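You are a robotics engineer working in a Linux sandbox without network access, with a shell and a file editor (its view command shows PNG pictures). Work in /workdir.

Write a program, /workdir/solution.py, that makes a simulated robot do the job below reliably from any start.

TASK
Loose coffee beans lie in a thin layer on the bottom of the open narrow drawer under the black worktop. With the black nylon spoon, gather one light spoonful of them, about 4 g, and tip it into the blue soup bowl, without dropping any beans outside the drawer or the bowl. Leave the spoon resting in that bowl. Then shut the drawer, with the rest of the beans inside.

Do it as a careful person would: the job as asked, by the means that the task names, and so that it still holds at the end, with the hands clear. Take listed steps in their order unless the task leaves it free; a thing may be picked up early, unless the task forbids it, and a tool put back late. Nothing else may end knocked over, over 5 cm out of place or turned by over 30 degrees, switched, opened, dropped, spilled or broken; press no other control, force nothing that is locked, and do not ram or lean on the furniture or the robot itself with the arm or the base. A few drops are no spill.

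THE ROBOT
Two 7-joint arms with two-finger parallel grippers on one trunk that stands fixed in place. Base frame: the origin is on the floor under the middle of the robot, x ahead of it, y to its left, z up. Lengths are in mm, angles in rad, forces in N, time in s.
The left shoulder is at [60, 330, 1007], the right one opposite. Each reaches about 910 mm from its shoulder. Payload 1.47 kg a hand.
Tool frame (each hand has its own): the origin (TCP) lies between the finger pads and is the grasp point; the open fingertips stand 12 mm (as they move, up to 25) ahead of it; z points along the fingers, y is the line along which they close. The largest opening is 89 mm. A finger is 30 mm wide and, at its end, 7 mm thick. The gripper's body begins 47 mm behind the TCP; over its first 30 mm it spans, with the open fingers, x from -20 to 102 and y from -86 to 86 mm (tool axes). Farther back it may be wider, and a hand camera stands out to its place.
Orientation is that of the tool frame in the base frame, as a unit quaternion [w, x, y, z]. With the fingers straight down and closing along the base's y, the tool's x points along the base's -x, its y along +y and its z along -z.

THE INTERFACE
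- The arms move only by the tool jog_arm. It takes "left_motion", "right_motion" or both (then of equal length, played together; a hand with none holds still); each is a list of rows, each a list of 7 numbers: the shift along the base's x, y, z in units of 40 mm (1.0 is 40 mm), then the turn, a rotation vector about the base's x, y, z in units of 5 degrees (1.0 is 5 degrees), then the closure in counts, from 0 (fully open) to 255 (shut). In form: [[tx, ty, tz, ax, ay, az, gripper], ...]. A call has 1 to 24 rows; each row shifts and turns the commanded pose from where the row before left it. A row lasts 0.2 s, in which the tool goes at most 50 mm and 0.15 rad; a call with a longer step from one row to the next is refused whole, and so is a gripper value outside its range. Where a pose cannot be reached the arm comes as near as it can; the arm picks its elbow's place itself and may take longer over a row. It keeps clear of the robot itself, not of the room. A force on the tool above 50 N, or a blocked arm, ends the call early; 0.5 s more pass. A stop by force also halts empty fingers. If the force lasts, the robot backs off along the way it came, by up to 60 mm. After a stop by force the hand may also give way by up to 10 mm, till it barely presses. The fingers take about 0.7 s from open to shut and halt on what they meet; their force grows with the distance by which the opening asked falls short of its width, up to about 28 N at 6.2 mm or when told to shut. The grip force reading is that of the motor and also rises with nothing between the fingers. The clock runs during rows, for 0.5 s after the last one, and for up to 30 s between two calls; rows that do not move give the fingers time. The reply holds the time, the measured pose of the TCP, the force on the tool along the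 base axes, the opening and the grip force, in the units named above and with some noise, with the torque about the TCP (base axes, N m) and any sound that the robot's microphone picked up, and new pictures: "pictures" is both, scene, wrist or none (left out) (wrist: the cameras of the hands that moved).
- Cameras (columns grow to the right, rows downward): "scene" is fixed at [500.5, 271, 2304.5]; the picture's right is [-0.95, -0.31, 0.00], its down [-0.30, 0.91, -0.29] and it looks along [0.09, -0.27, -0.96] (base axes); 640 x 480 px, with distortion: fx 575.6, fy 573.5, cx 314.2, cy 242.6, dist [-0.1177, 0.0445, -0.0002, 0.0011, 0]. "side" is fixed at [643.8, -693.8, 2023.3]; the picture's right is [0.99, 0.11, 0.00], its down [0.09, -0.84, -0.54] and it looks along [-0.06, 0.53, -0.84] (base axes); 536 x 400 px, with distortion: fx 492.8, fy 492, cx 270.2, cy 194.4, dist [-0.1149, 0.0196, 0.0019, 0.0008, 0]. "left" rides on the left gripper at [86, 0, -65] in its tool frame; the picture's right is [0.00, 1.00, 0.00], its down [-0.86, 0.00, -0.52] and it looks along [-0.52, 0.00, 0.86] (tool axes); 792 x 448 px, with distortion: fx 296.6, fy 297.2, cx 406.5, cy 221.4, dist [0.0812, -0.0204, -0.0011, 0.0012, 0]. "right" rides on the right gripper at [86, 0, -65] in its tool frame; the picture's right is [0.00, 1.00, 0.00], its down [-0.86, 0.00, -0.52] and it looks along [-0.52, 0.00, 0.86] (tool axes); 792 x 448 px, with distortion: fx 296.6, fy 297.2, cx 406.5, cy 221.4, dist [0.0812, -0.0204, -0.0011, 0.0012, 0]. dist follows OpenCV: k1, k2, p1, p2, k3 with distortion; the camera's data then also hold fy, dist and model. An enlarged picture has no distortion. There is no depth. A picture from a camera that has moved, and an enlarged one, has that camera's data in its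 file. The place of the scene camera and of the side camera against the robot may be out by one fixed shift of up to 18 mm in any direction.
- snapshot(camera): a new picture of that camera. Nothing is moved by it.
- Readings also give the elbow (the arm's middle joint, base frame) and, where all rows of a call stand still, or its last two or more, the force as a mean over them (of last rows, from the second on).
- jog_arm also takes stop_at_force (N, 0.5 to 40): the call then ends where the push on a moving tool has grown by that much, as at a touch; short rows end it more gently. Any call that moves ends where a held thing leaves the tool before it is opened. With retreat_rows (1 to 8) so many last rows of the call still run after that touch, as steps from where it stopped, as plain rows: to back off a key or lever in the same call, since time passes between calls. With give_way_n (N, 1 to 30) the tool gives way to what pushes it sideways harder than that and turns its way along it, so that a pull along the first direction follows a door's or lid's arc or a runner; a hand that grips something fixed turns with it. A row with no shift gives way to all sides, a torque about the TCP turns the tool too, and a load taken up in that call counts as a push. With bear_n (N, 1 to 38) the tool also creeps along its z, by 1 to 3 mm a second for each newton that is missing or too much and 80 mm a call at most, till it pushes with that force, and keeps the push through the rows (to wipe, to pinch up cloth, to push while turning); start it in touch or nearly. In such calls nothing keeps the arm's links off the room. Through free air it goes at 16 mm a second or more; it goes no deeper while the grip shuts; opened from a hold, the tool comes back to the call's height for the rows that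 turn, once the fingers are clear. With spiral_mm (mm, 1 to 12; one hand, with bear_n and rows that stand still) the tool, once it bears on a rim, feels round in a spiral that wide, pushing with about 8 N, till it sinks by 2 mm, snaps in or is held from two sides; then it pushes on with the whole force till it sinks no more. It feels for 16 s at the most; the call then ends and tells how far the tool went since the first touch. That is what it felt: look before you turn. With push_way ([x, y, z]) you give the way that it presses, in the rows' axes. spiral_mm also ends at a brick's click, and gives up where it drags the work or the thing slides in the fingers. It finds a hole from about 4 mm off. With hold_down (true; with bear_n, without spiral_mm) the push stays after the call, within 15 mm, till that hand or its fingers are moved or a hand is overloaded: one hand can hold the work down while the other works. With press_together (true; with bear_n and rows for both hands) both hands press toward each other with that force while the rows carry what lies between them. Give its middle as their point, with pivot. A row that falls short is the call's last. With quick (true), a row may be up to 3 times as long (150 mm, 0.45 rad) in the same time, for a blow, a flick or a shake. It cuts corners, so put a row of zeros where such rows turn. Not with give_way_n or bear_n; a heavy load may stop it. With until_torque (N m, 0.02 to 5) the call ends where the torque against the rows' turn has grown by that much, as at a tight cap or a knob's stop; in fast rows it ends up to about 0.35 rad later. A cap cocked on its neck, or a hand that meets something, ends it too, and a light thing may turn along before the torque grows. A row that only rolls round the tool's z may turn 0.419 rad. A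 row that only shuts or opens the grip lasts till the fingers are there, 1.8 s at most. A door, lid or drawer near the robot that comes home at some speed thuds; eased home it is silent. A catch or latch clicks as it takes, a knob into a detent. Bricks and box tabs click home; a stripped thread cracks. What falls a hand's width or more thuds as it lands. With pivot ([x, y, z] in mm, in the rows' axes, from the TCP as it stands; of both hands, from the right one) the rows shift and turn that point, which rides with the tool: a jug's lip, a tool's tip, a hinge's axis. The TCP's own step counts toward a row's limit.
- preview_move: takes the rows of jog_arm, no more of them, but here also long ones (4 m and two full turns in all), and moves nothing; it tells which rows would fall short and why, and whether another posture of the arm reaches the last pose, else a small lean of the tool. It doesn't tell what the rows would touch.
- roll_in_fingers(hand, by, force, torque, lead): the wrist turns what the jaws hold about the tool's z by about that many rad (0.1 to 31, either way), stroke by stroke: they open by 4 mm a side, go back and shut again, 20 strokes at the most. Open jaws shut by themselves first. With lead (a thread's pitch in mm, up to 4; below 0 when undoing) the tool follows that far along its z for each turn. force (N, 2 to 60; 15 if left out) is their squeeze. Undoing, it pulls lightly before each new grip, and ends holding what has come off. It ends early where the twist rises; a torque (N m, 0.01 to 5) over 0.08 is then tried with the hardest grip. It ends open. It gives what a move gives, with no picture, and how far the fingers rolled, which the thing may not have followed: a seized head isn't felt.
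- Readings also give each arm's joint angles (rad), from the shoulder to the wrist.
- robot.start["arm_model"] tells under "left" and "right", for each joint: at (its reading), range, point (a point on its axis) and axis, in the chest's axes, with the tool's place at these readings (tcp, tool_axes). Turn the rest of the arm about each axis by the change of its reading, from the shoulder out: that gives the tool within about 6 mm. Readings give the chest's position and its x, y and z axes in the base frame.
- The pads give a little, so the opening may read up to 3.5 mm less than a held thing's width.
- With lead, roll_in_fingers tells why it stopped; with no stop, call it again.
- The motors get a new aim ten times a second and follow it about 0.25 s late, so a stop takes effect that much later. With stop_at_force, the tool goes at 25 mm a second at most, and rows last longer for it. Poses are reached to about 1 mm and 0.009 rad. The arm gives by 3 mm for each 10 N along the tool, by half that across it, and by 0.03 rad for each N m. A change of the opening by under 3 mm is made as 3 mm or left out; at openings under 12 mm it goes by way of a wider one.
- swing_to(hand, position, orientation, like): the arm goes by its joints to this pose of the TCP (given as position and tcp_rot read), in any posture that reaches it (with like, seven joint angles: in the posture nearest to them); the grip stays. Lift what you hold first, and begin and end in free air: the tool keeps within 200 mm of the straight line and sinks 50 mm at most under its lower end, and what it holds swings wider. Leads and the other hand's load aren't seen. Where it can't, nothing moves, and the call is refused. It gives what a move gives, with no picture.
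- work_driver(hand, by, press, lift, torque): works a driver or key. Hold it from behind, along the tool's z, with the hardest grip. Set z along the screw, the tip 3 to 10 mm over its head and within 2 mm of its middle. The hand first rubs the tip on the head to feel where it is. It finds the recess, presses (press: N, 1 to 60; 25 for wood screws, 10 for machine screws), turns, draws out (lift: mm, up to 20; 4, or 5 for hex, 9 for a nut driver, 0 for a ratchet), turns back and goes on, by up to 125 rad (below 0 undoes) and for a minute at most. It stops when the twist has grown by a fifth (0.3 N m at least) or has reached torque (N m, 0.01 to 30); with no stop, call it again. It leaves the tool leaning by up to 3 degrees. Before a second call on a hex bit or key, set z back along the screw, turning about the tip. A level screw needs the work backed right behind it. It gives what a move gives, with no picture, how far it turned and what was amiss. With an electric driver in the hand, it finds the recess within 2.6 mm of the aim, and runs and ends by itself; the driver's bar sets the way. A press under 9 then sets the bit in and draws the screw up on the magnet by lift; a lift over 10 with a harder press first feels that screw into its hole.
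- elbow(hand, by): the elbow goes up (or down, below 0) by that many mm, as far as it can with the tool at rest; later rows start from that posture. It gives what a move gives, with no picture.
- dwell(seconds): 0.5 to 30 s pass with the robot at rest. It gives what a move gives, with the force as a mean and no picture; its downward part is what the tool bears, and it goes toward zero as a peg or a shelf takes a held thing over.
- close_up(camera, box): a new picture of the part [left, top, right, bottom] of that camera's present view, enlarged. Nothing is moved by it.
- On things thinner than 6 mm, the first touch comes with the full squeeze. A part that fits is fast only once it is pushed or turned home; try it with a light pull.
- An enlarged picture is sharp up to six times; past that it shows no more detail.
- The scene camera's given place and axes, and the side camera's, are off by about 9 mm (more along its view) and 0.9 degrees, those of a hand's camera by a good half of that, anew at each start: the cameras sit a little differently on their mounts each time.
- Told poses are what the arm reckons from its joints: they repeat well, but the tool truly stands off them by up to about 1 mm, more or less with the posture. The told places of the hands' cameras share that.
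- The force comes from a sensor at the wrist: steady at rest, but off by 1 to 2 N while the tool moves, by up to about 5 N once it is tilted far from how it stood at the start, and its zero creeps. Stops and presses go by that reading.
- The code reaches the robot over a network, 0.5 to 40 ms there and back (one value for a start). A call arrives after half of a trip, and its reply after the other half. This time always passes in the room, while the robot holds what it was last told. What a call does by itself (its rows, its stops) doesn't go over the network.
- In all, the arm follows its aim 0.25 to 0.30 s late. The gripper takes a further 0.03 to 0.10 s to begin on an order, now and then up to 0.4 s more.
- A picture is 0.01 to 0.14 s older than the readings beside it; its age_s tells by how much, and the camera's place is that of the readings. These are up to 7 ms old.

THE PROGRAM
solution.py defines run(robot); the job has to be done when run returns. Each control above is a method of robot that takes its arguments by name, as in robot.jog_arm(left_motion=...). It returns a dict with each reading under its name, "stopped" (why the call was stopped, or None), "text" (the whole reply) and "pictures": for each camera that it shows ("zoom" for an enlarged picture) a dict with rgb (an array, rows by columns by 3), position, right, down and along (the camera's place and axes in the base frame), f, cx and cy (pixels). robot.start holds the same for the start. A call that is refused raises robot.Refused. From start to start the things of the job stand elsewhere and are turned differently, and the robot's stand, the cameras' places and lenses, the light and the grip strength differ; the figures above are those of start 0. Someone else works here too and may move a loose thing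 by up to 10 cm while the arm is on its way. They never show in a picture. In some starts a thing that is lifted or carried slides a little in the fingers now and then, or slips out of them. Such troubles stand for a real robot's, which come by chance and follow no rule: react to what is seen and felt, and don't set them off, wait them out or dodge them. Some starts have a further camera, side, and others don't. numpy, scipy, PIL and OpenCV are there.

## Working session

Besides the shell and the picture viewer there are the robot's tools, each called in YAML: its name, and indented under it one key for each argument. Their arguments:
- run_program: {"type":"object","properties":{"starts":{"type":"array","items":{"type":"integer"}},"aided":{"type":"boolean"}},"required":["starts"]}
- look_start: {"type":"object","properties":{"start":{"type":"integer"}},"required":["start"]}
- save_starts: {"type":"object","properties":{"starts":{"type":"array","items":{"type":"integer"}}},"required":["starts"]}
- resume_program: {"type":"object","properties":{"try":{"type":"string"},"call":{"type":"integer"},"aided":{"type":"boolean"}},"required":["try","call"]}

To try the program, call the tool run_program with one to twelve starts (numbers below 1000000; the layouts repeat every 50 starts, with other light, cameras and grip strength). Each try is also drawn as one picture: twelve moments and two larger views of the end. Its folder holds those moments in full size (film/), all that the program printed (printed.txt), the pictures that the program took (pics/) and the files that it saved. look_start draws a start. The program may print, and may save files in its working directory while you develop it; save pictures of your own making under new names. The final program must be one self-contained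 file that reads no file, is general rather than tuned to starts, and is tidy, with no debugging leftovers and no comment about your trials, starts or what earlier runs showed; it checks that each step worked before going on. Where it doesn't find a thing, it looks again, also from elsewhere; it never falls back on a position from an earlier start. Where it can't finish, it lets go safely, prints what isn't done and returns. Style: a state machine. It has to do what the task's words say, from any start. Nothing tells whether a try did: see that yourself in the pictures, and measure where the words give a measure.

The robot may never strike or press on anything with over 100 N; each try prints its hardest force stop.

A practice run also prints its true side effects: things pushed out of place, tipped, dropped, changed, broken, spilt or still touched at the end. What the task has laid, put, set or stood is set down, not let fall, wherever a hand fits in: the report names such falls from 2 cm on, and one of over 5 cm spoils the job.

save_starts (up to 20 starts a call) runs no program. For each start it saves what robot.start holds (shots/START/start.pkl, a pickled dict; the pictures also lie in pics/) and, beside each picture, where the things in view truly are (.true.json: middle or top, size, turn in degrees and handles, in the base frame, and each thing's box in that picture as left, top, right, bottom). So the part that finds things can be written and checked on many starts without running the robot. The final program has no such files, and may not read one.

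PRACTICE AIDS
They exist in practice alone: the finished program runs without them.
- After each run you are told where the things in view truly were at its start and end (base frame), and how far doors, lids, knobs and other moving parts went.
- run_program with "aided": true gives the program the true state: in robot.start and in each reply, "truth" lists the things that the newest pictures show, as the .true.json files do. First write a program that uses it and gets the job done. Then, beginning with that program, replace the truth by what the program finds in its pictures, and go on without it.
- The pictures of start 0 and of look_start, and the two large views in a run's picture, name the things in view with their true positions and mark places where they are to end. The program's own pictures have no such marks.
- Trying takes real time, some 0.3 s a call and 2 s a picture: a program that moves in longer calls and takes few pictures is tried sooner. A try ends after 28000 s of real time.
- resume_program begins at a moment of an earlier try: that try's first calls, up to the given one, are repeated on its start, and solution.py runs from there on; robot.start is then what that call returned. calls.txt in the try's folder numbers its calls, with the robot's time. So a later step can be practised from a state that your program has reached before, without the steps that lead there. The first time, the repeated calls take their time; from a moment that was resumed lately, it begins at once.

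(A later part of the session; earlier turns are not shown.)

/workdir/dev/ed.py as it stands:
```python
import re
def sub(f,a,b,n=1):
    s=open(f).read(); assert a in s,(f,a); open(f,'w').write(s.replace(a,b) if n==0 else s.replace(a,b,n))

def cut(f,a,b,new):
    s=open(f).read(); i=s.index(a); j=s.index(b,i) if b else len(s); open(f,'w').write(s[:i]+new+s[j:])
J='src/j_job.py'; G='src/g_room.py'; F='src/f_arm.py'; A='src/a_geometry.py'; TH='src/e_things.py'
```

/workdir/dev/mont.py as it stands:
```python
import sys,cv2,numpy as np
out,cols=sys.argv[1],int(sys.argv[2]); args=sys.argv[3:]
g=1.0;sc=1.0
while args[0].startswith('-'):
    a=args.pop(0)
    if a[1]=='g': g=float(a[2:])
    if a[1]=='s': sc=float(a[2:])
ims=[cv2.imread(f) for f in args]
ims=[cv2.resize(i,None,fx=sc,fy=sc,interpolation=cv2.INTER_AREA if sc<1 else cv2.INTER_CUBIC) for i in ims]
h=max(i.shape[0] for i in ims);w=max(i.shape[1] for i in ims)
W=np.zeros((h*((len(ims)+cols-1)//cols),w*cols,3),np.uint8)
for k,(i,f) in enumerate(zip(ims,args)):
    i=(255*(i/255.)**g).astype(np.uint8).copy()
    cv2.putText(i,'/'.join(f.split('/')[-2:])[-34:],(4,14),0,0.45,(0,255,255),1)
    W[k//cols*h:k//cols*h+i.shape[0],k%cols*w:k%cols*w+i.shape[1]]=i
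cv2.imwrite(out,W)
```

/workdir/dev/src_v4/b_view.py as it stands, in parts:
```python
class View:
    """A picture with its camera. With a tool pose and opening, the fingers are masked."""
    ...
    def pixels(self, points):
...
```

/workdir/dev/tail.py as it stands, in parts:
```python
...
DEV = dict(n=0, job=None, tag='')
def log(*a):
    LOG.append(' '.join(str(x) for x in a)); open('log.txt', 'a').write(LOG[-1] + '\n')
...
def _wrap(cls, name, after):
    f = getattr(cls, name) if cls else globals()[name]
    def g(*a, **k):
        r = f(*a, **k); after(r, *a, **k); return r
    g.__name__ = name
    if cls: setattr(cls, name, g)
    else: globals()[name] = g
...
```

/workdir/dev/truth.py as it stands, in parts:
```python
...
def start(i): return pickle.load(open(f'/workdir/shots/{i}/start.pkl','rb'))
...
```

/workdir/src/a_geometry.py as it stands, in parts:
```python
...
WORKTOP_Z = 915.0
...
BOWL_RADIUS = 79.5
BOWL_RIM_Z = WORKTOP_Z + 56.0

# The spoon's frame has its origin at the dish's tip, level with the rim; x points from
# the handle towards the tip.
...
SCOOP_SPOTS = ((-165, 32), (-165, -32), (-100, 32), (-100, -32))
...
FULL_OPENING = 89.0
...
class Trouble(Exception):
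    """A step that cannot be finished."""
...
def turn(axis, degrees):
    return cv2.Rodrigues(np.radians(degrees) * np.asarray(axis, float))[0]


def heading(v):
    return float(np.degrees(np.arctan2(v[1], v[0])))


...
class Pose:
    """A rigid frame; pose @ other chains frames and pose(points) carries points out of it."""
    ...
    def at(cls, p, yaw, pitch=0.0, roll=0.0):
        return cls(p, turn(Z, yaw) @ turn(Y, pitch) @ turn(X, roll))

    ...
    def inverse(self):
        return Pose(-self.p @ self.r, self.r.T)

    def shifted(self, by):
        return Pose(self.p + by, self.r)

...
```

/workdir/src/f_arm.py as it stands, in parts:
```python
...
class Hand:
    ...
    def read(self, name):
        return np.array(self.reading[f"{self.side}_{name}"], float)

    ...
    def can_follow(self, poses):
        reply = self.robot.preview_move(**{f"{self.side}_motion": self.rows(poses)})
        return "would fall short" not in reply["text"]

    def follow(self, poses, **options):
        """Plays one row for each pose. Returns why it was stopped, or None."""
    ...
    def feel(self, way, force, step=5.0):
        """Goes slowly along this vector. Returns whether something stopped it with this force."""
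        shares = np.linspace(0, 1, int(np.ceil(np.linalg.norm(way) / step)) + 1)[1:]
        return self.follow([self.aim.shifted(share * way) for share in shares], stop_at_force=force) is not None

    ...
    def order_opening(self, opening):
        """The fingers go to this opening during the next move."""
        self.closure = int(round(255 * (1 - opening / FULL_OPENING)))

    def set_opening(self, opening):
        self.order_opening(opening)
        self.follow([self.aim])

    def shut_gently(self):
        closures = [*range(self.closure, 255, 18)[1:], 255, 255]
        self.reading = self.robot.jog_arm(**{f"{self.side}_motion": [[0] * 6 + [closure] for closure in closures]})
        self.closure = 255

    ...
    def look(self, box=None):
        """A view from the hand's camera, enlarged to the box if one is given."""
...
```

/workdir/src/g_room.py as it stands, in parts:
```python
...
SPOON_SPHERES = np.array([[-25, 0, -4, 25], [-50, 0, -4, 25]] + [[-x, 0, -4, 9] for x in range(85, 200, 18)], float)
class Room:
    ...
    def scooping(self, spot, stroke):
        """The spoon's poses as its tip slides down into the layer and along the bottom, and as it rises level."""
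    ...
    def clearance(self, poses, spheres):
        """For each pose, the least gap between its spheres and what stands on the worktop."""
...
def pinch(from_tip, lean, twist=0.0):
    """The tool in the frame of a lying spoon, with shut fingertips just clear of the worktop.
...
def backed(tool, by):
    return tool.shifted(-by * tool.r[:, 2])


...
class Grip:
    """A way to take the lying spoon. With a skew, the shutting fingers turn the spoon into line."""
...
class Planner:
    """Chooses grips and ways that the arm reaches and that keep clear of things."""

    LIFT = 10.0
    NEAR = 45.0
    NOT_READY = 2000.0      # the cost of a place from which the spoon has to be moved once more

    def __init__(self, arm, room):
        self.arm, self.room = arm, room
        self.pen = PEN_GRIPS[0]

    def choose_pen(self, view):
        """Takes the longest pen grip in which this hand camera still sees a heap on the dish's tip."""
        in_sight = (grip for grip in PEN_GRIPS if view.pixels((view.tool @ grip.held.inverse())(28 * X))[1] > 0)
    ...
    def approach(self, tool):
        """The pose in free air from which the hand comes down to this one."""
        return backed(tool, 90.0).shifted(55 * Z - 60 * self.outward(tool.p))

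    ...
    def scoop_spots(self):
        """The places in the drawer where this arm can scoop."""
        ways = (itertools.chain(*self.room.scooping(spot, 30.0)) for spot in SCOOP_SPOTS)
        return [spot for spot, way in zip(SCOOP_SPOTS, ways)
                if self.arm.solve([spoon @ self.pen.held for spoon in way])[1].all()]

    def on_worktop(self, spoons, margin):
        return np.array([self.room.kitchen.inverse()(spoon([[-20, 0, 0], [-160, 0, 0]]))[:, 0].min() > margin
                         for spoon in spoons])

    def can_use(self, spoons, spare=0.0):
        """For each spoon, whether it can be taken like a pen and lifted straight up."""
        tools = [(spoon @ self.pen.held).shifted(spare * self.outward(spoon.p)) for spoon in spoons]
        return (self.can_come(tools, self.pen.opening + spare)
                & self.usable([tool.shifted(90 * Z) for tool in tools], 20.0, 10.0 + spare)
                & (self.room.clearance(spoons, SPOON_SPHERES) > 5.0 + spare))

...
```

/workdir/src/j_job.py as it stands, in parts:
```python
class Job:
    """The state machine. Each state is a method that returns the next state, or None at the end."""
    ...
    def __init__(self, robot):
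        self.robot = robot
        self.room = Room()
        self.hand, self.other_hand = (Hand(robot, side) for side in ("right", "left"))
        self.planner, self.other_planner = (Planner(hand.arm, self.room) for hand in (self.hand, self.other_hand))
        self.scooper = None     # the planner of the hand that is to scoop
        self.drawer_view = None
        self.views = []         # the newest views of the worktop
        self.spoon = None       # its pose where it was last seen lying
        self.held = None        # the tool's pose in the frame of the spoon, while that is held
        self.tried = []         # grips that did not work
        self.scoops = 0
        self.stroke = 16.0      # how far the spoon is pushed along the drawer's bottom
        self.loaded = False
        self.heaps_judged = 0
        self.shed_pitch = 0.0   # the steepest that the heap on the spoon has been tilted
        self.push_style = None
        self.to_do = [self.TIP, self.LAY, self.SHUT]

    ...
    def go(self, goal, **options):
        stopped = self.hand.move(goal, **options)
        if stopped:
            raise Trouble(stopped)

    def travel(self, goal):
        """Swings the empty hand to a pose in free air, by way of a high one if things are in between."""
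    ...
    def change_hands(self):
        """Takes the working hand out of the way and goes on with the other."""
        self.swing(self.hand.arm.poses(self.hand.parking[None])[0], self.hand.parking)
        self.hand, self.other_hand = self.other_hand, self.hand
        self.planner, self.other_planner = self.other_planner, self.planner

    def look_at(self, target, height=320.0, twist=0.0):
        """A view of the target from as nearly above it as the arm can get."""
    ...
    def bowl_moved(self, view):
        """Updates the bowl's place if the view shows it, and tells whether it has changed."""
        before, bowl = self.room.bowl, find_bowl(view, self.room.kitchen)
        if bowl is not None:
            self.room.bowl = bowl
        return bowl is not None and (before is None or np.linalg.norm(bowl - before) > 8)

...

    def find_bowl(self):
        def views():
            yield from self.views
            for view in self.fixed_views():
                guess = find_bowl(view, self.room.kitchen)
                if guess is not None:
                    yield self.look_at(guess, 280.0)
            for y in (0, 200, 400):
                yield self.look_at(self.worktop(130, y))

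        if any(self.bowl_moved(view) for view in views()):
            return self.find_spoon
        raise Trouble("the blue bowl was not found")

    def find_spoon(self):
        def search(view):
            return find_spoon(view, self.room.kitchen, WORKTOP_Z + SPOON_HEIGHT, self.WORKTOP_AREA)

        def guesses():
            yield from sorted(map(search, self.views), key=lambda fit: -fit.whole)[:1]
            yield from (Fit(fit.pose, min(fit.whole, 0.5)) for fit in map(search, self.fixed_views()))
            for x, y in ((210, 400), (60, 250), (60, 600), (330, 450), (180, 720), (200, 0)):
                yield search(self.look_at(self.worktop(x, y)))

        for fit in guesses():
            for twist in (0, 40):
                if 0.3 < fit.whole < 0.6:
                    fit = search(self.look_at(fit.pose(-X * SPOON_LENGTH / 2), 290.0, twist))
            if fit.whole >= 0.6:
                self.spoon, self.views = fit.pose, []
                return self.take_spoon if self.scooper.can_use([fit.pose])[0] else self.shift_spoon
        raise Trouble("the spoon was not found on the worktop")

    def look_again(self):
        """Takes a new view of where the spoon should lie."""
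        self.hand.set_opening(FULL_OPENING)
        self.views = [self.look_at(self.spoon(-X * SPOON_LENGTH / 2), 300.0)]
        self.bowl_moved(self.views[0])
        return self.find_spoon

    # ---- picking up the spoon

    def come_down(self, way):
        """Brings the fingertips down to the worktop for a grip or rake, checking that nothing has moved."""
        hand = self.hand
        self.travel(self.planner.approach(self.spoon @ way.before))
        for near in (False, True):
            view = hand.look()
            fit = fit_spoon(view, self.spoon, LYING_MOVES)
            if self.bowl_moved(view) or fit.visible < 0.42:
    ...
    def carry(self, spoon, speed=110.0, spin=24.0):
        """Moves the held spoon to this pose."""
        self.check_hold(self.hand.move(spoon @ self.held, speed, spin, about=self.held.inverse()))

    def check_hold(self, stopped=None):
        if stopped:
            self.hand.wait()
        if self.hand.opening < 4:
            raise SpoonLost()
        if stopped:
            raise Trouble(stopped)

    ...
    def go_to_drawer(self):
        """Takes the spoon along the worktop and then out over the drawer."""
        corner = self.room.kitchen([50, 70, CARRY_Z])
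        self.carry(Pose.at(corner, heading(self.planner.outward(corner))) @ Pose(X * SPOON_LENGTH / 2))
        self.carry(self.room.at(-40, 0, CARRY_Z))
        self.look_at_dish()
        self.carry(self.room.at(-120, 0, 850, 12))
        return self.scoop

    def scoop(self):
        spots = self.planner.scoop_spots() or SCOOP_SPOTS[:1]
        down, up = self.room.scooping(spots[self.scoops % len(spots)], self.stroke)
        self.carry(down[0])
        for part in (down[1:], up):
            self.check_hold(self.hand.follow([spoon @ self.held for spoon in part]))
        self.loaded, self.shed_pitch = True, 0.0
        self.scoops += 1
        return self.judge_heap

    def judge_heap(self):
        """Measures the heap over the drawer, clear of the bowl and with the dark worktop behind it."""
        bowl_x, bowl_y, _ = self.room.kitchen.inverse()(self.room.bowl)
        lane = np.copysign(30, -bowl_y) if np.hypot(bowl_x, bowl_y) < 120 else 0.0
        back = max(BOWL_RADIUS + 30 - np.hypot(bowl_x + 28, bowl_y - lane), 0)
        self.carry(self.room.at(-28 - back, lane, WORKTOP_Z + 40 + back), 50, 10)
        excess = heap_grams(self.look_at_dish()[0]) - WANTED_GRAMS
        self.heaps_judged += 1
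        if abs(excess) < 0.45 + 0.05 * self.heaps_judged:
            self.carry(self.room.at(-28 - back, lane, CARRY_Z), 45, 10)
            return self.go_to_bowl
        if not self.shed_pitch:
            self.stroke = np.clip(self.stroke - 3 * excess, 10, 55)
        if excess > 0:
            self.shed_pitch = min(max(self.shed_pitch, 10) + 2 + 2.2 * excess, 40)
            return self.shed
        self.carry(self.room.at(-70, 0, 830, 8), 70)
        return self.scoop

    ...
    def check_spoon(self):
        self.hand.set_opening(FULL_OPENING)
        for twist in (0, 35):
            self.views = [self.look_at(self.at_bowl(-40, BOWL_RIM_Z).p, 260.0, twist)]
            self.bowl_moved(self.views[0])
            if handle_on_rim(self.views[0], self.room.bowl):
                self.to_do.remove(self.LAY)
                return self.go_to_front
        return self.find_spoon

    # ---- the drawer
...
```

```bash
cd /workdir && python3 - <<'E'
exec(open('dev/ed.py').read())
sub(A,"BOWL_RIM_Z = WORKTOP_Z + 56.0\n","BOWL_RIM_Z = WORKTOP_Z + 56.0\nBOWL_WALL_LEAN = 20.0\n")
sub(G,"""    def on_worktop(self, spoons, margin):""",'''    def way_into_reach(self):
        """The shift, not too near the worktop's edge, that lets this hand lay the spoon into the bowl, or None."""
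        outward, inward = self.outward(self.room.bowl), self.room.kitchen.r[:, 0]
        excess = (self.room.bowl - self.arm.shoulder) @ outward - self.pen.from_tip - self.PEN_REACH
        way = -(excess + 30) * outward
        return way + max(65 - self.room.kitchen.inverse()(self.room.bowl + way)[0], 0) * inward if excess > 0 else None

    def rim_grip(self):
        """The other hand's tool on the bowl's rim, a quarter turn from where this hand lays the spoon's handle."""
        side = -np.sign(self.arm.shoulder[1])
        wall = Pose(side * (BOWL_RADIUS - 2) * Y, turn(X, -side * BOWL_WALL_LEAN) @ pinch(0, 25).r)
        return backed(Pose.at(self.room.bowl, heading(self.outward(self.room.bowl))) @ wall, 8.0)

    def on_worktop(self, spoons, margin):''')
sub(G,"""    NOT_READY = 2000.0 ""","""    PEN_REACH = 805.0       # from the shoulder to the bowl's middle, less the spoon's length ahead of the fingers
    NOT_READY = 2000.0 """)
sub(J,"""                return self.take_spoon if self.scooper.can_use([fit.pose])[0] else self.shift_spoon
        raise Trouble("the spoon was not found on the worktop")
""",'''                return self.get_ready
        raise Trouble("the spoon was not found on the worktop")

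    def get_ready(self):
        """The spoon has to lie so that it can be taken like a pen, and the bowl has to be within its reach."""
        if not self.scooper.can_use([self.spoon])[0]:
            return self.shift_spoon
        way = self.scooper.way_into_reach()
        if way is None:
            return self.take_spoon
        in_the_way = self.room.clearance([self.spoon.shifted(-way)], SPOON_SPHERES)[0] < 5
        return self.shift_spoon if in_the_way else self.fetch_bowl
''')
sub(J,"""    # ---- picking up the spoon
""",'''    # ---- a bowl that stands too far off

    def fetch_bowl(self):
        self.slide_bowl(self.scooper.way_into_reach())
        return self.get_ready

    def return_bowl(self):
        self.slide_bowl(-self.bowl_shift)
        return self.check_spoon

    def slide_bowl(self, way):
        """The helping hand slides the bowl by its rim, and the scooping hand sees how far it went."""
        if self.planner is self.scooper:
            self.change_hands()
        hand, tool = self.hand, self.scooper.rim_grip()
        self.travel(self.planner.approach(tool))
        if not self.bowl_moved(hand.look()):
            hand.order_opening(Grip.opening)
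            self.go(backed(tool, Planner.NEAR))
            if not hand.feel(Planner.NEAR * tool.r[:, 2], 5.0):
                hand.shut_gently()
                hand.feel(way, 15.0)
            self.let_go()
        self.change_hands()
        before = self.room.bowl
        self.bowl_moved(self.look_at(before + way / 2, 280.0))
        self.bowl_shift += self.room.bowl - before

    # ---- picking up the spoon
''')
sub(J,"""        self.scoops = 0
""","""        self.bowl_shift = np.zeros(3)
        self.scoops = 0
""")
sub(J,"""                self.to_do.remove(self.LAY)
                return self.go_to_front
        return self.find_spoon
""","""                self.to_do = [self.SHUT]
                return self.return_bowl if np.linalg.norm(self.bowl_shift) > 20 else self.go_to_front
        self.to_do = [self.LAY, self.SHUT]
        return self.find_spoon
""")
cut(J,"""    def scoop(self):""","""    def judge_heap(self):""",'''    def scoop(self):
        """Scoops at the next spot in the drawer where the arm has room."""
        spots = self.planner.scoop_spots() or SCOOP_SPOTS
        for _ in spots:
            down, up = self.room.scooping(spots[self.scoops % len(spots)], self.stroke)
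            self.scoops += 1
            if self.hand.can_follow([spoon @ self.held for spoon in (down + up)[::3] + up[-1:]]):
                self.carry(down[0])
                self.loaded, self.shed_pitch = True, 0.0
                for part in (down[1:], up):
                    self.check_hold(self.hand.follow([spoon @ self.held for spoon in part]))
                return self.judge_heap
        raise Trouble("the beans are out of reach")

''')
sub(J,"self.carry(self.room.at(-120, 0, 850, 12))","self.carry(self.room.at(-70, 0, 830, 8))")
E
python3 -c "
import numpy as np
for st in (10,55): n=int(np.cumsum([0,3,6,st/6,8,7,6])[-1])+1; print(n,len(range(n)[::3])+1)"
cat > dev/x8.py <<'E'
_wrap(Hand,'feel',lambda r,h,w,*a: log('  feel',r,w,'F',h.read('contact_force'),'T',h.read('torque')*1000,'open',h.opening))
_lg=Job.let_go
def shot(self,tag):
    for name in ('side',):
        if name in self.robot.start['pictures']:
            c=View(self.robot.start['pictures'][name]).pixels(self.room.bowl)
            try:
                rep=self.robot.close_up(camera=name,box=[int(x) for x in np.clip((c[0]-80,c[1]-60,c[0]+80,c[1]+60),0,[535,399,535,399])])
                cv2.imwrite('s_%s_%s.png'%(DEV['tag'],tag),np.array(rep['pictures']['zoom']['rgb'],np.uint8)[...,::-1])
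                log('  TRUTH',tag,[(t['name'][:5],t['centre'],t['yaw'],t['tilt']) for t in rep.get('truth') or [] if 'bowl' in t['name'] or 'spoon' in t['name']])
            except Exception as e: log(e)
def let_go(self):
    b=DEV['tag'].endswith('_bowl')
    if b: shot(self,'b')
    _lg(self)
    if b: shot(self,'c')
Job.let_go=let_go
_wrap(Hand,'shut_gently',lambda r,h: DEV['tag'].endswith('_bowl') and shot(DEV['job'],'a'))
E
python3 dev/build.py dev/x8.py
```

```text
32 12
40 15
1623 lines
```

run_program:
  starts: [38,36,138]
  aided: true

```text
start 38: the program ran to its end; ended at 293 s after 162 calls; force stops 0; side effects: none; picture: runs/047_start38/film.png
truly, at the start (base frame, mm): nylon spoon middle [691.0, -54.0, 919.0], turned -11.0 degrees; narrow cabinet drawer middle [393.0, -237.0, 767.0], slid to 420.0 (shut 0.0, open 430.0); soup bowl middle [749.0, -353.0, 943.0], turned -19.0 degrees; front left burner knob middle [510.0, -591.0, 842.0], turned to 0.0 degrees (shut 0.0, open 200.0)
truly, at the end (base frame, mm): nylon spoon middle [721.0, -319.0, 962.0], turned -136.0 degrees; narrow cabinet drawer middle [810.0, -283.0, 767.0], slid to -0.0 (shut 0.0, open 430.0); soup bowl middle [753.0, -353.0, 943.0], turned -19.0 degrees; dishwasher start button middle [590.0, -47.0, 805.0], slid to -0.0 (shut 0.0, open 2.0); dishwasher dry button middle [594.0, -13.0, 805.0], slid to -0.0 (shut 0.0, open 2.0); dishwasher cycle button middle [597.0, 17.0, 812.0], slid to -0.0 (shut 0.0, open 2.0); front left burner knob middle [510.0, -591.0, 842.0], turned to 0.0 degrees (shut 0.0, open 200.0); sign slider middle [607.0, 156.0, 599.0], slid to -0.0 (shut 0.0, open 88.0)
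truly, parts that move: narrow cabinet drawer slides from 0 (shut) to 430 (open) mm: 420 at the start, -0 to 420 on the way, -0 at the end; front left burner knob turns from 0 (shut) to 200 (open) degrees: 0 at the start, 0 to 0 on the way, 0 at the end; dishwasher start button slides from 0 (shut) to 2 (open) mm: -0 at the start, -0 to -0 on the way, -0 at the end; dishwasher dry button slides from 0 (shut) to 2 (open) mm: -0 at the start, -0 to -0 on the way, -0 at the end; dishwasher cycle button slides from 0 (shut) to 2 (open) mm: -0 at the start, -0 to -0 on the way, -0 at the end; foil box lid turns from 0 (shut) to 130 (open) degrees: 58 at the start, 58 to 58 on the way, 58 at the end; sign slider slides from 0 (shut) to 88 (open) mm: -0 at the start, -0 to -0 on the way, -0 at the end; back left burner knob turns from 0 (shut) to 200 (open) degrees: 0 at the start, 0 to 0 on the way, 0 at the end
 get_ready shift L get_ready shift L get_ready fetch_bowl get_ready take drawer scoop bowl tip lay check return_bowl check front push_drawer ease_home t=293 wall=1087

start 36: the program ran to its end; ended at 249 s after 143 calls; force stops 0; side effects: none; picture: runs/047_start36/film.png
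truly, at the start (base frame, mm): nylon spoon middle [715.0, -5.0, 919.0], turned 5.0 degrees; narrow cabinet drawer middle [415.0, -199.0, 767.0], slid to 420.0 (shut 0.0, open 430.0); soup bowl middle [811.0, -249.0, 943.0], turned 21.0 degrees
truly, at the end (base frame, mm): nylon spoon middle [769.0, -225.0, 963.0], turned -132.0 degrees; narrow cabinet drawer middle [835.0, -193.0, 767.0], slid to -0.0 (shut 0.0, open 430.0); soup bowl middle [807.0, -254.0, 943.0], turned 18.0 degrees; dishwasher start button middle [587.0, 14.0, 805.0], slid to -0.0 (shut 0.0, open 2.0); dishwasher dry button middle [586.0, 48.0, 805.0], slid to -0.0 (shut 0.0, open 2.0); dishwasher cycle button middle [586.0, 78.0, 812.0], slid to -0.0 (shut 0.0, open 2.0); front left burner knob middle [576.0, -536.0, 842.0], turned to 0.0 degrees (shut 0.0, open 200.0); sign slider middle [577.0, 217.0, 599.0], slid to -0.0 (shut 0.0, open 88.0)
truly, parts that move: narrow cabinet drawer slides from 0 (shut) to 430 (open) mm: 420 at the start, -0 to 420 on the way, -0 at the end; dishwasher cycle button slides from 0 (shut) to 2 (open) mm: -0 at the start, -0 to -0 on the way, -0 at the end; dishwasher dry button slides from 0 (shut) to 2 (open) mm: -0 at the start, -0 to -0 on the way, -0 at the end; dishwasher start button slides from 0 (shut) to 2 (open) mm: -0 at the start, -0 to -0 on the way, -0 at the end; front left burner knob turns from 0 (shut) to 200 (open) degrees: 0 at the start, 0 to 0 on the way, 0 at the end; foil box lid turns from 0 (shut) to 130 (open) degrees: 58 at the start, 58 to 58 on the way, 58 at the end; sign slider slides from 0 (shut) to 88 (open) mm: -0 at the start, -0 to -0 on the way, -0 at the end; back left burner knob turns from 0 (shut) to 200 (open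) degrees: 0 at the start, 0 to 0 on the way, 0 at the end
 get_ready shift L get_ready fetch_bowl get_ready take drawer scoop bowl tip lay check return_bowl check front push_drawer ease_home t=249 wall=967

start 138: the program ran to its end; ended at 259 s after 146 calls; force stops 0; side effects: none; picture: runs/047_start138/film.png
truly, at the start (base frame, mm): nylon spoon middle [691.0, -54.0, 919.0], turned -11.0 degrees; narrow cabinet drawer middle [393.0, -237.0, 767.0], slid to 420.0 (shut 0.0, open 430.0); soup bowl middle [749.0, -353.0, 943.0], turned -19.0 degrees
truly, at the end (base frame, mm): nylon spoon middle [709.0, -326.0, 963.0], turned -127.0 degrees; narrow cabinet drawer middle [810.0, -283.0, 767.0], slid to -0.0 (shut 0.0, open 430.0); soup bowl middle [742.0, -359.0, 943.0], turned -22.0 degrees; dishwasher start button middle [590.0, -47.0, 805.0], slid to -0.0 (shut 0.0, open 2.0); dishwasher dry button middle [594.0, -13.0, 805.0], slid to -0.0 (shut 0.0, open 2.0); dishwasher cycle button middle [597.0, 17.0, 812.0], slid to -0.0 (shut 0.0, open 2.0); front left burner knob middle [510.0, -591.0, 842.0], turned to 0.0 degrees (shut 0.0, open 200.0); sign slider middle [607.0, 156.0, 599.0], slid to -0.0 (shut 0.0, open 88.0)
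truly, parts that move: narrow cabinet drawer slides from 0 (shut) to 430 (open) mm: 420 at the start, -0 to 420 on the way, -0 at the end; dishwasher cycle button slides from 0 (shut) to 2 (open) mm: -0 at the start, -0 to -0 on the way, -0 at the end; dishwasher dry button slides from 0 (shut) to 2 (open) mm: -0 at the start, -0 to -0 on the way, -0 at the end; dishwasher start button slides from 0 (shut) to 2 (open) mm: -0 at the start, -0 to -0 on the way, -0 at the end; front left burner knob turns from 0 (shut) to 200 (open) degrees: 0 at the start, 0 to 0 on the way, 0 at the end; foil box lid turns from 0 (shut) to 130 (open) degrees: 58 at the start, 58 to 58 on the way, 58 at the end; sign slider slides from 0 (shut) to 88 (open) mm: -0 at the start, -0 to -0 on the way, -0 at the end; back left burner knob turns from 0 (shut) to 200 (open) degrees: 0 at the start, 0 to 0 on the way, 0 at the end
 get_ready shift L get_ready fetch_bowl get_ready take drawer scoop bowl tip lay check return_bowl check front push_drawer ease_home t=259 wall=980
```

```bash
cd /workdir && for s in 38 36 138; do echo == $s; awk '/STATE/{p=($2~/fetch_bowl|return_bowl|lay_spoon/)} p' runs/047_start$s/log.txt | grep -v "  pic" | cut -c1-150 | uniq -c; done; python3 dev/mont.py /tmp/m.png 4 -s0.45 runs/047_start38/s_*_[ab].png runs/047_start38/[0-9]*_fetch_bowl.png runs/047_start38/[0-9]*_return_bowl.png
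```

```text
== 38
      1 STATE fetch_bowl t=107 wall=382
      1   bowl [ 753.1 -351.5  971. ]
      1   feel False [ 23.3  -3.4 -38.3] F [ 0.2 -1.  -0.9] T [120. -50.  70.] open 38.0
      1   shut 4.3 [ 0.  -1.4 -0.9] corner z 949.4
      1   TRUTH a [('nylon', [720.0, 209.0, 919.0], -23.0, 0), ('soup ', [749.0, -352.0, 943.0], -19.0, 0)]
      1   feel False [-38.9  38.4   0. ] F [ 0.1 -0.5 -0.9] T [-80. 170.  50.] open 4.3
      1   TRUTH b [('nylon', [720.0, 209.0, 919.0], -23.0, 0), ('soup ', [711.0, -314.0, 943.0], -19.0, 0)]
      1   TRUTH c [('nylon', [720.0, 209.0, 919.0], -23.0, 0), ('soup ', [711.0, -314.0, 943.0], -19.0, 0)]
      1   bowl [ 710.5 -312.3  971. ]
      1 STATE lay_spoon t=211 wall=787
      4   preview short
      1 STATE return_bowl t=224 wall=836
      1   bowl [ 716.9 -311.1  971. ]
      1   feel False [ 23.3  -3.4 -38.3] F [ 0.4 -1.2 -0.9] T [140. -10.  80.] open 38.0
      1   shut 4.3 [ 0.5 -0.6 -1.1] corner z 949.6
      1   TRUTH a [('nylon', [680.0, -280.0, 962.0], -136.0, 26), ('soup ', [712.0, -314.0, 943.0], -19.0, 0)]
      1   feel False [ 42.6 -39.2  -0. ] F [-1.5  0.  -0.9] T [-10.  80. 110.] open 4.3
      1   TRUTH b [('nylon', [721.0, -319.0, 962.0], -136.0, 26), ('soup ', [753.0, -353.0, 943.0], -19.0, 0)]
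      1   TRUTH c [('nylon', [721.0, -319.0, 962.0], -136.0, 26), ('soup ', [753.0, -353.0, 943.0], -19.0, 0)]
      1   bowl [ 751.3 -350.4  971. ]
== 36
      1 STATE fetch_bowl t=66 wall=250
      1   bowl [ 805.8 -251.3  971. ]
      1   feel False [ 23.6  -0.6 -38.3] F [-0.3  0.3  0.2] T [-40. -20. -30.] open 38.4
      1   shut 6.4 [-1.2  1.3  0.7] corner z 950.2
      1   TRUTH a [('nylon', [684.0, 214.0, 919.0], -14.0, 0), ('soup ', [811.0, -251.0, 944.0], 19.0, 1), ('servi', [1155.0, -204.0, 1085.0], -141.0, 92)]
      1   feel False [-27.2  21.    0. ] F [ 0.3 -1.   0.4] T [-220.  -40. -100.] open 6.4
      1   TRUTH b [('nylon', [684.0, 214.0, 919.0], -14.0, 0), ('soup ', [785.0, -230.0, 944.0], 19.0, 1)]
      1   TRUTH c [('nylon', [684.0, 214.0, 919.0], -14.0, 0), ('soup ', [785.0, -230.0, 943.0], 19.0, 0)]
      1   bowl [ 784.3 -229.2  971. ]
      1 STATE lay_spoon t=169 wall=637
      4   preview short
      1 STATE return_bowl t=181 wall=688
      1   bowl [ 780.4 -232.4  971. ]
      1   feel False [ 23.6  -0.6 -38.3] F [-0.8  1.   0.1] T [-120. -100.  -80.] open 38.0
      1   shut 5.5 [-1.3  1.9  1.1] corner z 950.4
      1   TRUTH a [('nylon', [747.0, -203.0, 964.0], -132.0, 26), ('soup ', [786.0, -232.0, 944.0], 17.0, 1)]
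      1   feel False [ 21.4 -22.1  -0. ] F [-1.5  1.9  0.2] T [-170.  -30.  -10.] open 5.5
      1   TRUTH b [('nylon', [769.0, -226.0, 964.0], -132.0, 26), ('soup ', [807.0, -254.0, 944.0], 17.0, 1), ('servi', [1155.0, -204.0, 1085.0], -141.0, 92)]
      1   TRUTH c [('nylon', [769.0, -225.0, 963.0], -132.0, 26), ('soup ', [807.0, -254.0, 943.0], 18.0, 0)]
      1   bowl [ 806.3 -253.   971. ]
== 138
      1 STATE fetch_bowl t=72 wall=262
      1   bowl [ 742.7 -360.   971. ]
      1   feel False [ 23.3  -3.6 -38.3] F [-0.1 -0.3  0.4] T [20.  0.  0.] open 38.0
      1   shut 5.3 [0.1 2.  2.5] corner z 951.0
      1   TRUTH a [('nylon', [720.0, 204.0, 919.0], -24.0, 0), ('soup ', [748.0, -356.0, 944.0], -20.0, 1)]
      1   feel False [-40.8  40.7   0. ] F [ 0.9 -2.8  3.4] T [-110.  -70.  -70.] open 5.3
      1   TRUTH b [('nylon', [720.0, 204.0, 919.0], -24.0, 0), ('soup ', [709.0, -318.0, 943.0], -22.0, 0)]
      1   TRUTH c [('nylon', [720.0, 204.0, 919.0], -24.0, 0), ('soup ', [709.0, -318.0, 943.0], -22.0, 0)]
      1   bowl [ 707.1 -321.9  971. ]
      1 STATE lay_spoon t=178 wall=662
      4   preview short
      1 STATE return_bowl t=190 wall=714
      1   bowl [ 702.1 -324.4  971. ]
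      1   feel False [ 23.3  -3.7 -38.3] F [-0.2 -0.5  0.2] T [ 40. -20.  20.] open 38.0
      1   shut 6.5 [0.1 0.3 2.6] corner z 950.9
      1   TRUTH a [('nylon', [677.0, -288.0, 965.0], -130.0, 28), ('soup ', [709.0, -322.0, 944.0], -24.0, 2)]
      1   feel False [ 35.6 -38.1  -0. ] F [-1.4  1.4  1.6] T [-20.  20. 110.] open 6.5
      1   TRUTH b [('nylon', [712.0, -326.0, 965.0], -129.0, 29), ('soup ', [743.0, -360.0, 945.0], -24.0, 2)]
      1   TRUTH c [('nylon', [709.0, -326.0, 963.0], -127.0, 27), ('soup ', [742.0, -359.0, 943.0], -22.0, 0)]
      1   bowl [ 740.8 -362.7  971. ]
```

View /tmp/m.png

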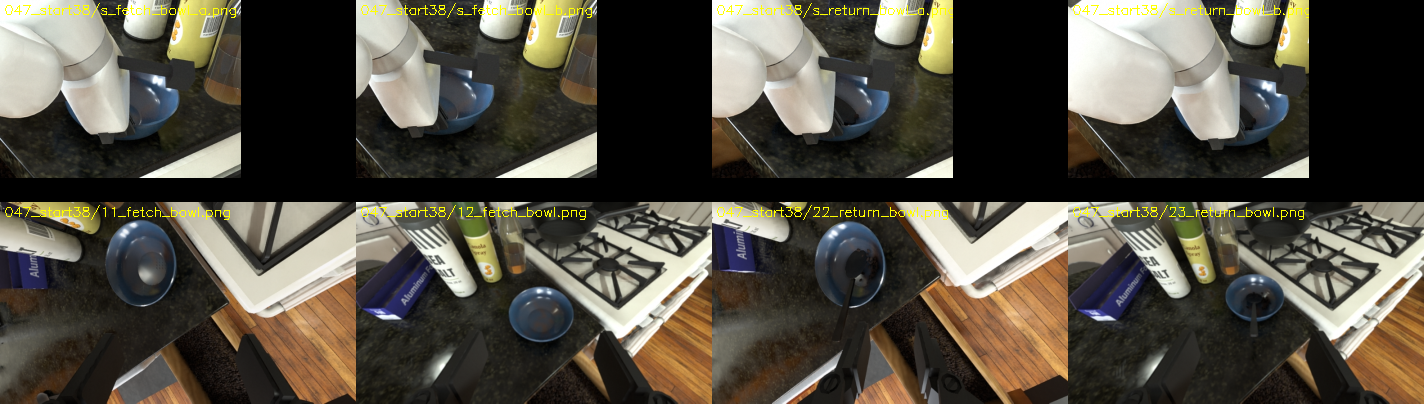

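```bash
cd /workdir && python3 - <<'E'
exec(open('dev/ed.py').read())
cut(J,"""        hand, tool = self.hand, self.scooper.rim_grip()""","""    # ---- picking up the spoon""",'''        hand, tool, before = self.hand, self.scooper.rim_grip(), self.room.bowl
        self.travel(self.planner.approach(tool))
        seen = find_bowl(hand.look(), self.room.kitchen)
        still_there = seen is not None and np.linalg.norm(seen - before) < 18
        if still_there:
            hand.order_opening(Grip.opening)
            self.go(backed(tool, Planner.NEAR))
            if not hand.feel(Planner.NEAR * tool.r[:, 2], 4.0):
                hand.shut_gently()
                hand.feel(way, 15.0)
            self.let_go()
            hand.set_opening(FULL_OPENING)
        self.change_hands()
        self.views = [self.look_at(before + way / 2, 280.0)]
        self.room.bowl = self.search_for_bowl()
        if still_there:
            self.bowl_shift += self.room.bowl - before

''')
sub(J,"""    def find_bowl(self):
        def views():
""","""    def find_bowl(self):
        self.room.bowl = self.search_for_bowl()
        return self.find_spoon

    def search_for_bowl(self):
        def views():
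""")
sub(J,"""        if any(self.bowl_moved(view) for view in views()):
            return self.find_spoon
        raise Trouble("the blue bowl was not found")
""","""        for view in views():
            bowl = find_bowl(view, self.room.kitchen)
            if bowl is not None:
                return bowl
        raise Trouble("the blue bowl was not found")
""")
E
cp dev/x8.py dev/x9.py; echo "Planner.PEN_REACH=700." >> dev/x9.py; python3 dev/build.py dev/x9.py
```

```text
1634 lines
```

run_program:
  starts: [1038,86,57,94,50,74,1089]
  aided: true

```text
start 1038: the program ran to its end; ended at 263 s after 144 calls; force stops 0; side effects: none; picture: runs/048_start1038/film.png
truly, at the start (base frame, mm): nylon spoon middle [691.0, -54.0, 919.0], turned -11.0 degrees; narrow cabinet drawer middle [393.0, -237.0, 767.0], slid to 420.0 (shut 0.0, open 430.0); soup bowl middle [749.0, -353.0, 943.0], turned -19.0 degrees
truly, at the end (base frame, mm): nylon spoon middle [712.0, -320.0, 964.0], turned -133.0 degrees; narrow cabinet drawer middle [810.0, -283.0, 767.0], slid to -0.0 (shut 0.0, open 430.0); soup bowl middle [747.0, -352.0, 943.0], turned -18.0 degrees; dishwasher start button middle [590.0, -47.0, 805.0], slid to -0.0 (shut 0.0, open 2.0); dishwasher dry button middle [594.0, -13.0, 805.0], slid to -0.0 (shut 0.0, open 2.0); dishwasher cycle button middle [597.0, 17.0, 812.0], slid to -0.0 (shut 0.0, open 2.0); front left burner knob middle [510.0, -591.0, 842.0], turned to 0.0 degrees (shut 0.0, open 200.0); sign slider middle [607.0, 156.0, 599.0], slid to -0.0 (shut 0.0, open 88.0)
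truly, parts that move: narrow cabinet drawer slides from 0 (shut) to 430 (open) mm: 420 at the start, -0 to 420 on the way, -0 at the end; dishwasher start button slides from 0 (shut) to 2 (open) mm: -0 at the start, -0 to -0 on the way, -0 at the end; dishwasher dry button slides from 0 (shut) to 2 (open) mm: -0 at the start, -0 to -0 on the way, -0 at the end; dishwasher cycle button slides from 0 (shut) to 2 (open) mm: -0 at the start, -0 to -0 on the way, -0 at the end; front left burner knob turns from 0 (shut) to 200 (open) degrees: 0 at the start, 0 to 0 on the way, 0 at the end; foil box lid turns from 0 (shut) to 130 (open) degrees: 58 at the start, 58 to 58 on the way, 58 at the end; sign slider slides from 0 (shut) to 88 (open) mm: -0 at the start, -0 to -0 on the way, -0 at the end; back left burner knob turns from 0 (shut) to 200 (open) degrees: 0 at the start, 0 to 0 on the way, 0 at the end
 get_ready shift L get_ready fetch_bowl get_ready take drawer scoop bowl tip lay check return_bowl check front push_drawer ease_home t=263 wall=885

start 86: the program ran to its end; ended at 263 s after 144 calls; force stops 0; side effects: none; picture: runs/048_start86/film.png
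truly, at the start (base frame, mm): nylon spoon middle [715.0, -5.0, 919.0], turned 5.0 degrees; narrow cabinet drawer middle [415.0, -199.0, 767.0], slid to 420.0 (shut 0.0, open 430.0); soup bowl middle [811.0, -249.0, 943.0], turned 21.0 degrees
truly, at the end (base frame, mm): nylon spoon middle [775.0, -216.0, 964.0], turned -126.0 degrees; narrow cabinet drawer middle [835.0, -193.0, 767.0], slid to -0.0 (shut 0.0, open 430.0); soup bowl middle [812.0, -248.0, 943.0], turned 19.0 degrees; dishwasher start button middle [587.0, 14.0, 805.0], slid to -0.0 (shut 0.0, open 2.0); dishwasher dry button middle [586.0, 48.0, 805.0], slid to -0.0 (shut 0.0, open 2.0); dishwasher cycle button middle [586.0, 78.0, 812.0], slid to -0.0 (shut 0.0, open 2.0); front left burner knob middle [576.0, -536.0, 842.0], turned to 0.0 degrees (shut 0.0, open 200.0); sign slider middle [577.0, 217.0, 599.0], slid to -0.0 (shut 0.0, open 88.0)
truly, parts that move: narrow cabinet drawer slides from 0 (shut) to 430 (open) mm: 420 at the start, -0 to 420 on the way, -0 at the end; dishwasher cycle button slides from 0 (shut) to 2 (open) mm: -0 at the start, -0 to -0 on the way, -0 at the end; dishwasher dry button slides from 0 (shut) to 2 (open) mm: -0 at the start, -0 to -0 on the way, -0 at the end; dishwasher start button slides from 0 (shut) to 2 (open) mm: -0 at the start, -0 to -0 on the way, -0 at the end; front left burner knob turns from 0 (shut) to 200 (open) degrees: 0 at the start, 0 to 0 on the way, 0 at the end; foil box lid turns from 0 (shut) to 130 (open) degrees: 58 at the start, 58 to 58 on the way, 58 at the end; sign slider slides from 0 (shut) to 88 (open) mm: -0 at the start, -0 to -0 on the way, -0 at the end; back left burner knob turns from 0 (shut) to 200 (open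) degrees: 0 at the start, 0 to 0 on the way, 0 at the end
 get_ready shift L get_ready fetch_bowl get_ready take drawer scoop bowl tip lay check return_bowl check front push_drawer ease_home t=264 wall=890

start 57: the program ran to its end; ended at 268 s after 147 calls; force stops 0; side effects: none; picture: runs/048_start57/film.png
truly, at the start (base frame, mm): nylon spoon middle [795.0, 319.0, 919.0], turned -177.0 degrees; narrow cabinet drawer middle [385.0, -178.0, 767.0], slid to 420.0 (shut 0.0, open 430.0); soup bowl middle [780.0, -180.0, 943.0], turned -30.0 degrees
truly, at the end (base frame, mm): nylon spoon middle [740.0, -153.0, 963.0], turned -129.0 degrees; narrow cabinet drawer middle [805.0, -182.0, 767.0], slid to -0.0 (shut 0.0, open 430.0); soup bowl middle [779.0, -181.0, 943.0], turned -33.0 degrees; dishwasher start button middle [561.0, 31.0, 805.0], slid to -0.0 (shut 0.0, open 2.0); front left burner knob middle [537.0, -519.0, 842.0], turned to 0.0 degrees (shut 0.0, open 200.0); sign slider middle [557.0, 234.0, 599.0], slid to -0.0 (shut 0.0, open 88.0)
truly, parts that move: narrow cabinet drawer slides from 0 (shut) to 430 (open) mm: 420 at the start, -0 to 420 on the way, -0 at the end; dishwasher start button slides from 0 (shut) to 2 (open) mm: -0 at the start, -0 to -0 on the way, -0 at the end; dishwasher dry button slides from 0 (shut) to 2 (open) mm: -0 at the start, -0 to -0 on the way, -0 at the end; dishwasher cycle button slides from 0 (shut) to 2 (open) mm: -0 at the start, -0 to -0 on the way, -0 at the end; front left burner knob turns from 0 (shut) to 200 (open) degrees: 0 at the start, 0 to 0 on the way, 0 at the end; foil box lid turns from 0 (shut) to 130 (open) degrees: 58 at the start, 58 to 58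 on the way, 58 at the end; sign slider slides from 0 (shut) to 88 (open) mm: -0 at the start, -0 to -0 on the way, -0 at the end; back left burner knob turns from 0 (shut) to 200 (open) degrees: 0 at the start, 0 to 0 on the way, 0 at the end
 get_ready shift L get_ready fetch_bowl get_ready take drawer scoop scoop bowl tip lay check return_bowl check front push_drawer ease_home t=268 wall=923

start 94: the program ran to its end; ended at 267 s after 139 calls; force stops 0; side effects: none; picture: runs/048_start94/film.png
truly, at the start (base frame, mm): nylon spoon middle [840.0, 158.0, 919.0], turned -15.0 degrees; narrow cabinet drawer middle [425.0, -59.0, 767.0], slid to 420.0 (shut 0.0, open 430.0); soup bowl middle [803.0, -140.0, 943.0], turned -156.0 degrees
truly, at the end (base frame, mm): nylon spoon middle [763.0, -113.0, 964.0], turned -127.0 degrees; narrow cabinet drawer middle [843.0, -102.0, 767.0], slid to -0.0 (shut 0.0, open 430.0); soup bowl middle [802.0, -140.0, 943.0], turned -160.0 degrees; front left burner knob middle [545.0, -412.0, 842.0], turned to 0.0 degrees (shut 0.0, open 200.0); sign slider middle [636.0, 336.0, 599.0], slid to -0.0 (shut 0.0, open 88.0)
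truly, parts that move: narrow cabinet drawer slides from 0 (shut) to 430 (open) mm: 420 at the start, -0 to 420 on the way, -0 at the end; front left burner knob turns from 0 (shut) to 200 (open) degrees: 0 at the start, 0 to 0 on the way, 0 at the end; dishwasher cycle button slides from 0 (shut) to 2 (open) mm: -0 at the start, -0 to -0 on the way, -0 at the end; dishwasher dry button slides from 0 (shut) to 2 (open) mm: -0 at the start, -0 to -0 on the way, -0 at the end; dishwasher start button slides from 0 (shut) to 2 (open) mm: -0 at the start, -0 to -0 on the way, -0 at the end; foil box lid turns from 0 (shut) to 130 (open) degrees: 58 at the start, 58 to 58 on the way, 58 at the end; sign slider slides from 0 (shut) to 88 (open) mm: -0 at the start, -0 to -0 on the way, -0 at the end; back left burner knob turns from 0 (shut) to 200 (open) degrees: 0 at the start, 0 to 0 on the way, 0 at the end
 get_ready shift L get_ready fetch_bowl get_ready take drawer scoop shed bowl tip lay check return_bowl check front push_drawer ease_home t=267 wall=876

start 50: the program ran to its end; ended at 321 s after 167 calls; force stops 0; side effects: none; picture: runs/048_start50/film.png
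truly, at the start (base frame, mm): nylon spoon middle [861.0, 111.0, 919.0], turned 18.0 degrees; narrow cabinet drawer middle [444.0, -163.0, 767.0], slid to 420.0 (shut 0.0, open 430.0); soup bowl middle [731.0, -197.0, 943.0], turned 64.0 degrees
truly, at the end (base frame, mm): nylon spoon middle [695.0, -166.0, 964.0], turned -128.0 degrees; narrow cabinet drawer middle [862.0, -117.0, 767.0], slid to -0.0 (shut 0.0, open 430.0); soup bowl middle [732.0, -198.0, 943.0], turned 60.0 degrees; dishwasher start button middle [595.0, 65.0, 805.0], slid to -0.0 (shut 0.0, open 2.0); dishwasher dry button middle [591.0, 99.0, 805.0], slid to -0.0 (shut 0.0, open 2.0); dishwasher cycle button middle [588.0, 129.0, 812.0], slid to -0.0 (shut 0.0, open 2.0); front left burner knob middle [635.0, -484.0, 842.0], turned to 0.0 degrees (shut 0.0, open 200.0); sign slider middle [567.0, 267.0, 599.0], slid to -0.0 (shut 0.0, open 88.0)
truly, parts that move: narrow cabinet drawer slides from 0 (shut) to 430 (open) mm: 420 at the start, -0 to 420 on the way, -0 at the end; dishwasher cycle button slides from 0 (shut) to 2 (open) mm: -0 at the start, -0 to -0 on the way, -0 at the end; dishwasher dry button slides from 0 (shut) to 2 (open) mm: -0 at the start, -0 to -0 on the way, -0 at the end; dishwasher start button slides from 0 (shut) to 2 (open) mm: -0 at the start, -0 to -0 on the way, -0 at the end; front left burner knob turns from 0 (shut) to 200 (open) degrees: 0 at the start, 0 to 0 on the way, 0 at the end; foil box lid turns from 0 (shut) to 130 (open) degrees: 58 at the start, 58 to 58 on the way, 58 at the end; sign slider slides from 0 (shut) to 88 (open) mm: -0 at the start, -0 to -0 on the way, -0 at the end; back left burner knob turns from 0 (shut) to 200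 (open) degrees: 0 at the start, 0 to 0 on the way, 0 at the end
 get_ready shift L get_ready fetch_bowl get_ready take drawer scoop scoop scoop shed shed bowl tip lay check return_bowl check front push_drawer ease_home t=321 wall=1105

start 74: the program ran to its end; ended at 337 s after 182 calls; force stops 0; side effects: none; picture: runs/048_start74/film.png
truly, at the start (base frame, mm): nylon spoon middle [906.0, 175.0, 919.0], turned -43.0 degrees; narrow cabinet drawer middle [418.0, -71.0, 767.0], slid to 420.0 (shut 0.0, open 430.0); soup bowl middle [750.0, -192.0, 943.0], turned -10.0 degrees
truly, at the end (base frame, mm): nylon spoon middle [712.0, -165.0, 962.0], turned -128.0 degrees; narrow cabinet drawer middle [836.0, -106.0, 767.0], slid to -0.0 (shut 0.0, open 430.0); soup bowl middle [748.0, -193.0, 943.0], turned -13.0 degrees; dishwasher start button middle [610.0, 124.0, 805.0], slid to -0.0 (shut 0.0, open 2.0); dishwasher dry button middle [612.0, 158.0, 805.0], slid to -0.0 (shut 0.0, open 2.0); dishwasher cycle button middle [615.0, 188.0, 812.0], slid to -0.0 (shut 0.0, open 2.0); front left burner knob middle [544.0, -422.0, 842.0], turned to 0.0 degrees (shut 0.0, open 200.0); sign slider middle [621.0, 328.0, 599.0], slid to -0.0 (shut 0.0, open 88.0)
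truly, parts that move: narrow cabinet drawer slides from 0 (shut) to 430 (open) mm: 420 at the start, -0 to 420 on the way, -0 at the end; dishwasher cycle button slides from 0 (shut) to 2 (open) mm: -0 at the start, -0 to -0 on the way, -0 at the end; dishwasher dry button slides from 0 (shut) to 2 (open) mm: -0 at the start, -0 to -0 on the way, -0 at the end; dishwasher start button slides from 0 (shut) to 2 (open) mm: -0 at the start, -0 to -0 on the way, -0 at the end; front left burner knob turns from 0 (shut) to 200 (open) degrees: 0 at the start, 0 to 0 on the way, 0 at the end; foil box lid turns from 0 (shut) to 130 (open) degrees: 58 at the start, 58 to 58 on the way, 58 at the end; sign slider slides from 0 (shut) to 88 (open) mm: -0 at the start, -0 to -0 on the way, -0 at the end; back left burner knob turns from 0 (shut) to 200 (open) degrees: 0 at the start, 0 to 0 on the way, 0 at the end
 get_ready shift L get_ready shift L get_ready fetch_bowl get_ready take drawer scoop scoop scoop shed shed bowl tip lay check return_bowl check front push_drawer ease_home t=337 wall=1185

start 1089: the program ran to its end; ended at 209 s after 108 calls; force stops 0; side effects: none; picture: runs/048_start1089/film.png
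truly, at the start (base frame, mm): nylon spoon middle [673.0, 266.0, 919.0], turned 28.0 degrees; narrow cabinet drawer middle [381.0, -214.0, 767.0], slid to 420.0 (shut 0.0, open 430.0); soup bowl middle [694.0, -71.0, 943.0], turned -99.0 degrees
truly, at the end (base frame, mm): nylon spoon middle [654.0, -46.0, 964.0], turned -124.0 degrees; narrow cabinet drawer middle [801.0, -236.0, 767.0], slid to -0.0 (shut 0.0, open 430.0); soup bowl middle [694.0, -71.0, 943.0], turned -99.0 degrees; dishwasher cycle button middle [570.0, 51.0, 812.0], slid to -0.0 (shut 0.0, open 2.0); front left burner knob middle [519.0, -561.0, 842.0], turned to 0.0 degrees (shut 0.0, open 200.0); sign slider middle [572.0, 191.0, 599.0], slid to -0.0 (shut 0.0, open 88.0)
truly, parts that move: narrow cabinet drawer slides from 0 (shut) to 430 (open) mm: 420 at the start, -0 to 420 on the way, -0 at the end; dishwasher start button slides from 0 (shut) to 2 (open) mm: -0 at the start, -0 to -0 on the way, -0 at the end; dishwasher dry button slides from 0 (shut) to 2 (open) mm: -0 at the start, -0 to -0 on the way, -0 at the end; dishwasher cycle button slides from 0 (shut) to 2 (open) mm: -0 at the start, -0 to -0 on the way, -0 at the end; front left burner knob turns from 0 (shut) to 200 (open) degrees: 0 at the start, 0 to 0 on the way, 0 at the end; foil box lid turns from 0 (shut) to 130 (open) degrees: 58 at the start, 58 to 58 on the way, 58 at the end; sign slider slides from 0 (shut) to 88 (open) mm: -0 at the start, -0 to -0 on the way, -0 at the end; back left burner knob turns from 0 (shut) to 200 (open) degrees: 0 at the start, 0 to 0 on the way, 0 at the end
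 get_ready shift L get_ready shift L get_ready take drawer scoop END t=209 wall=671
```

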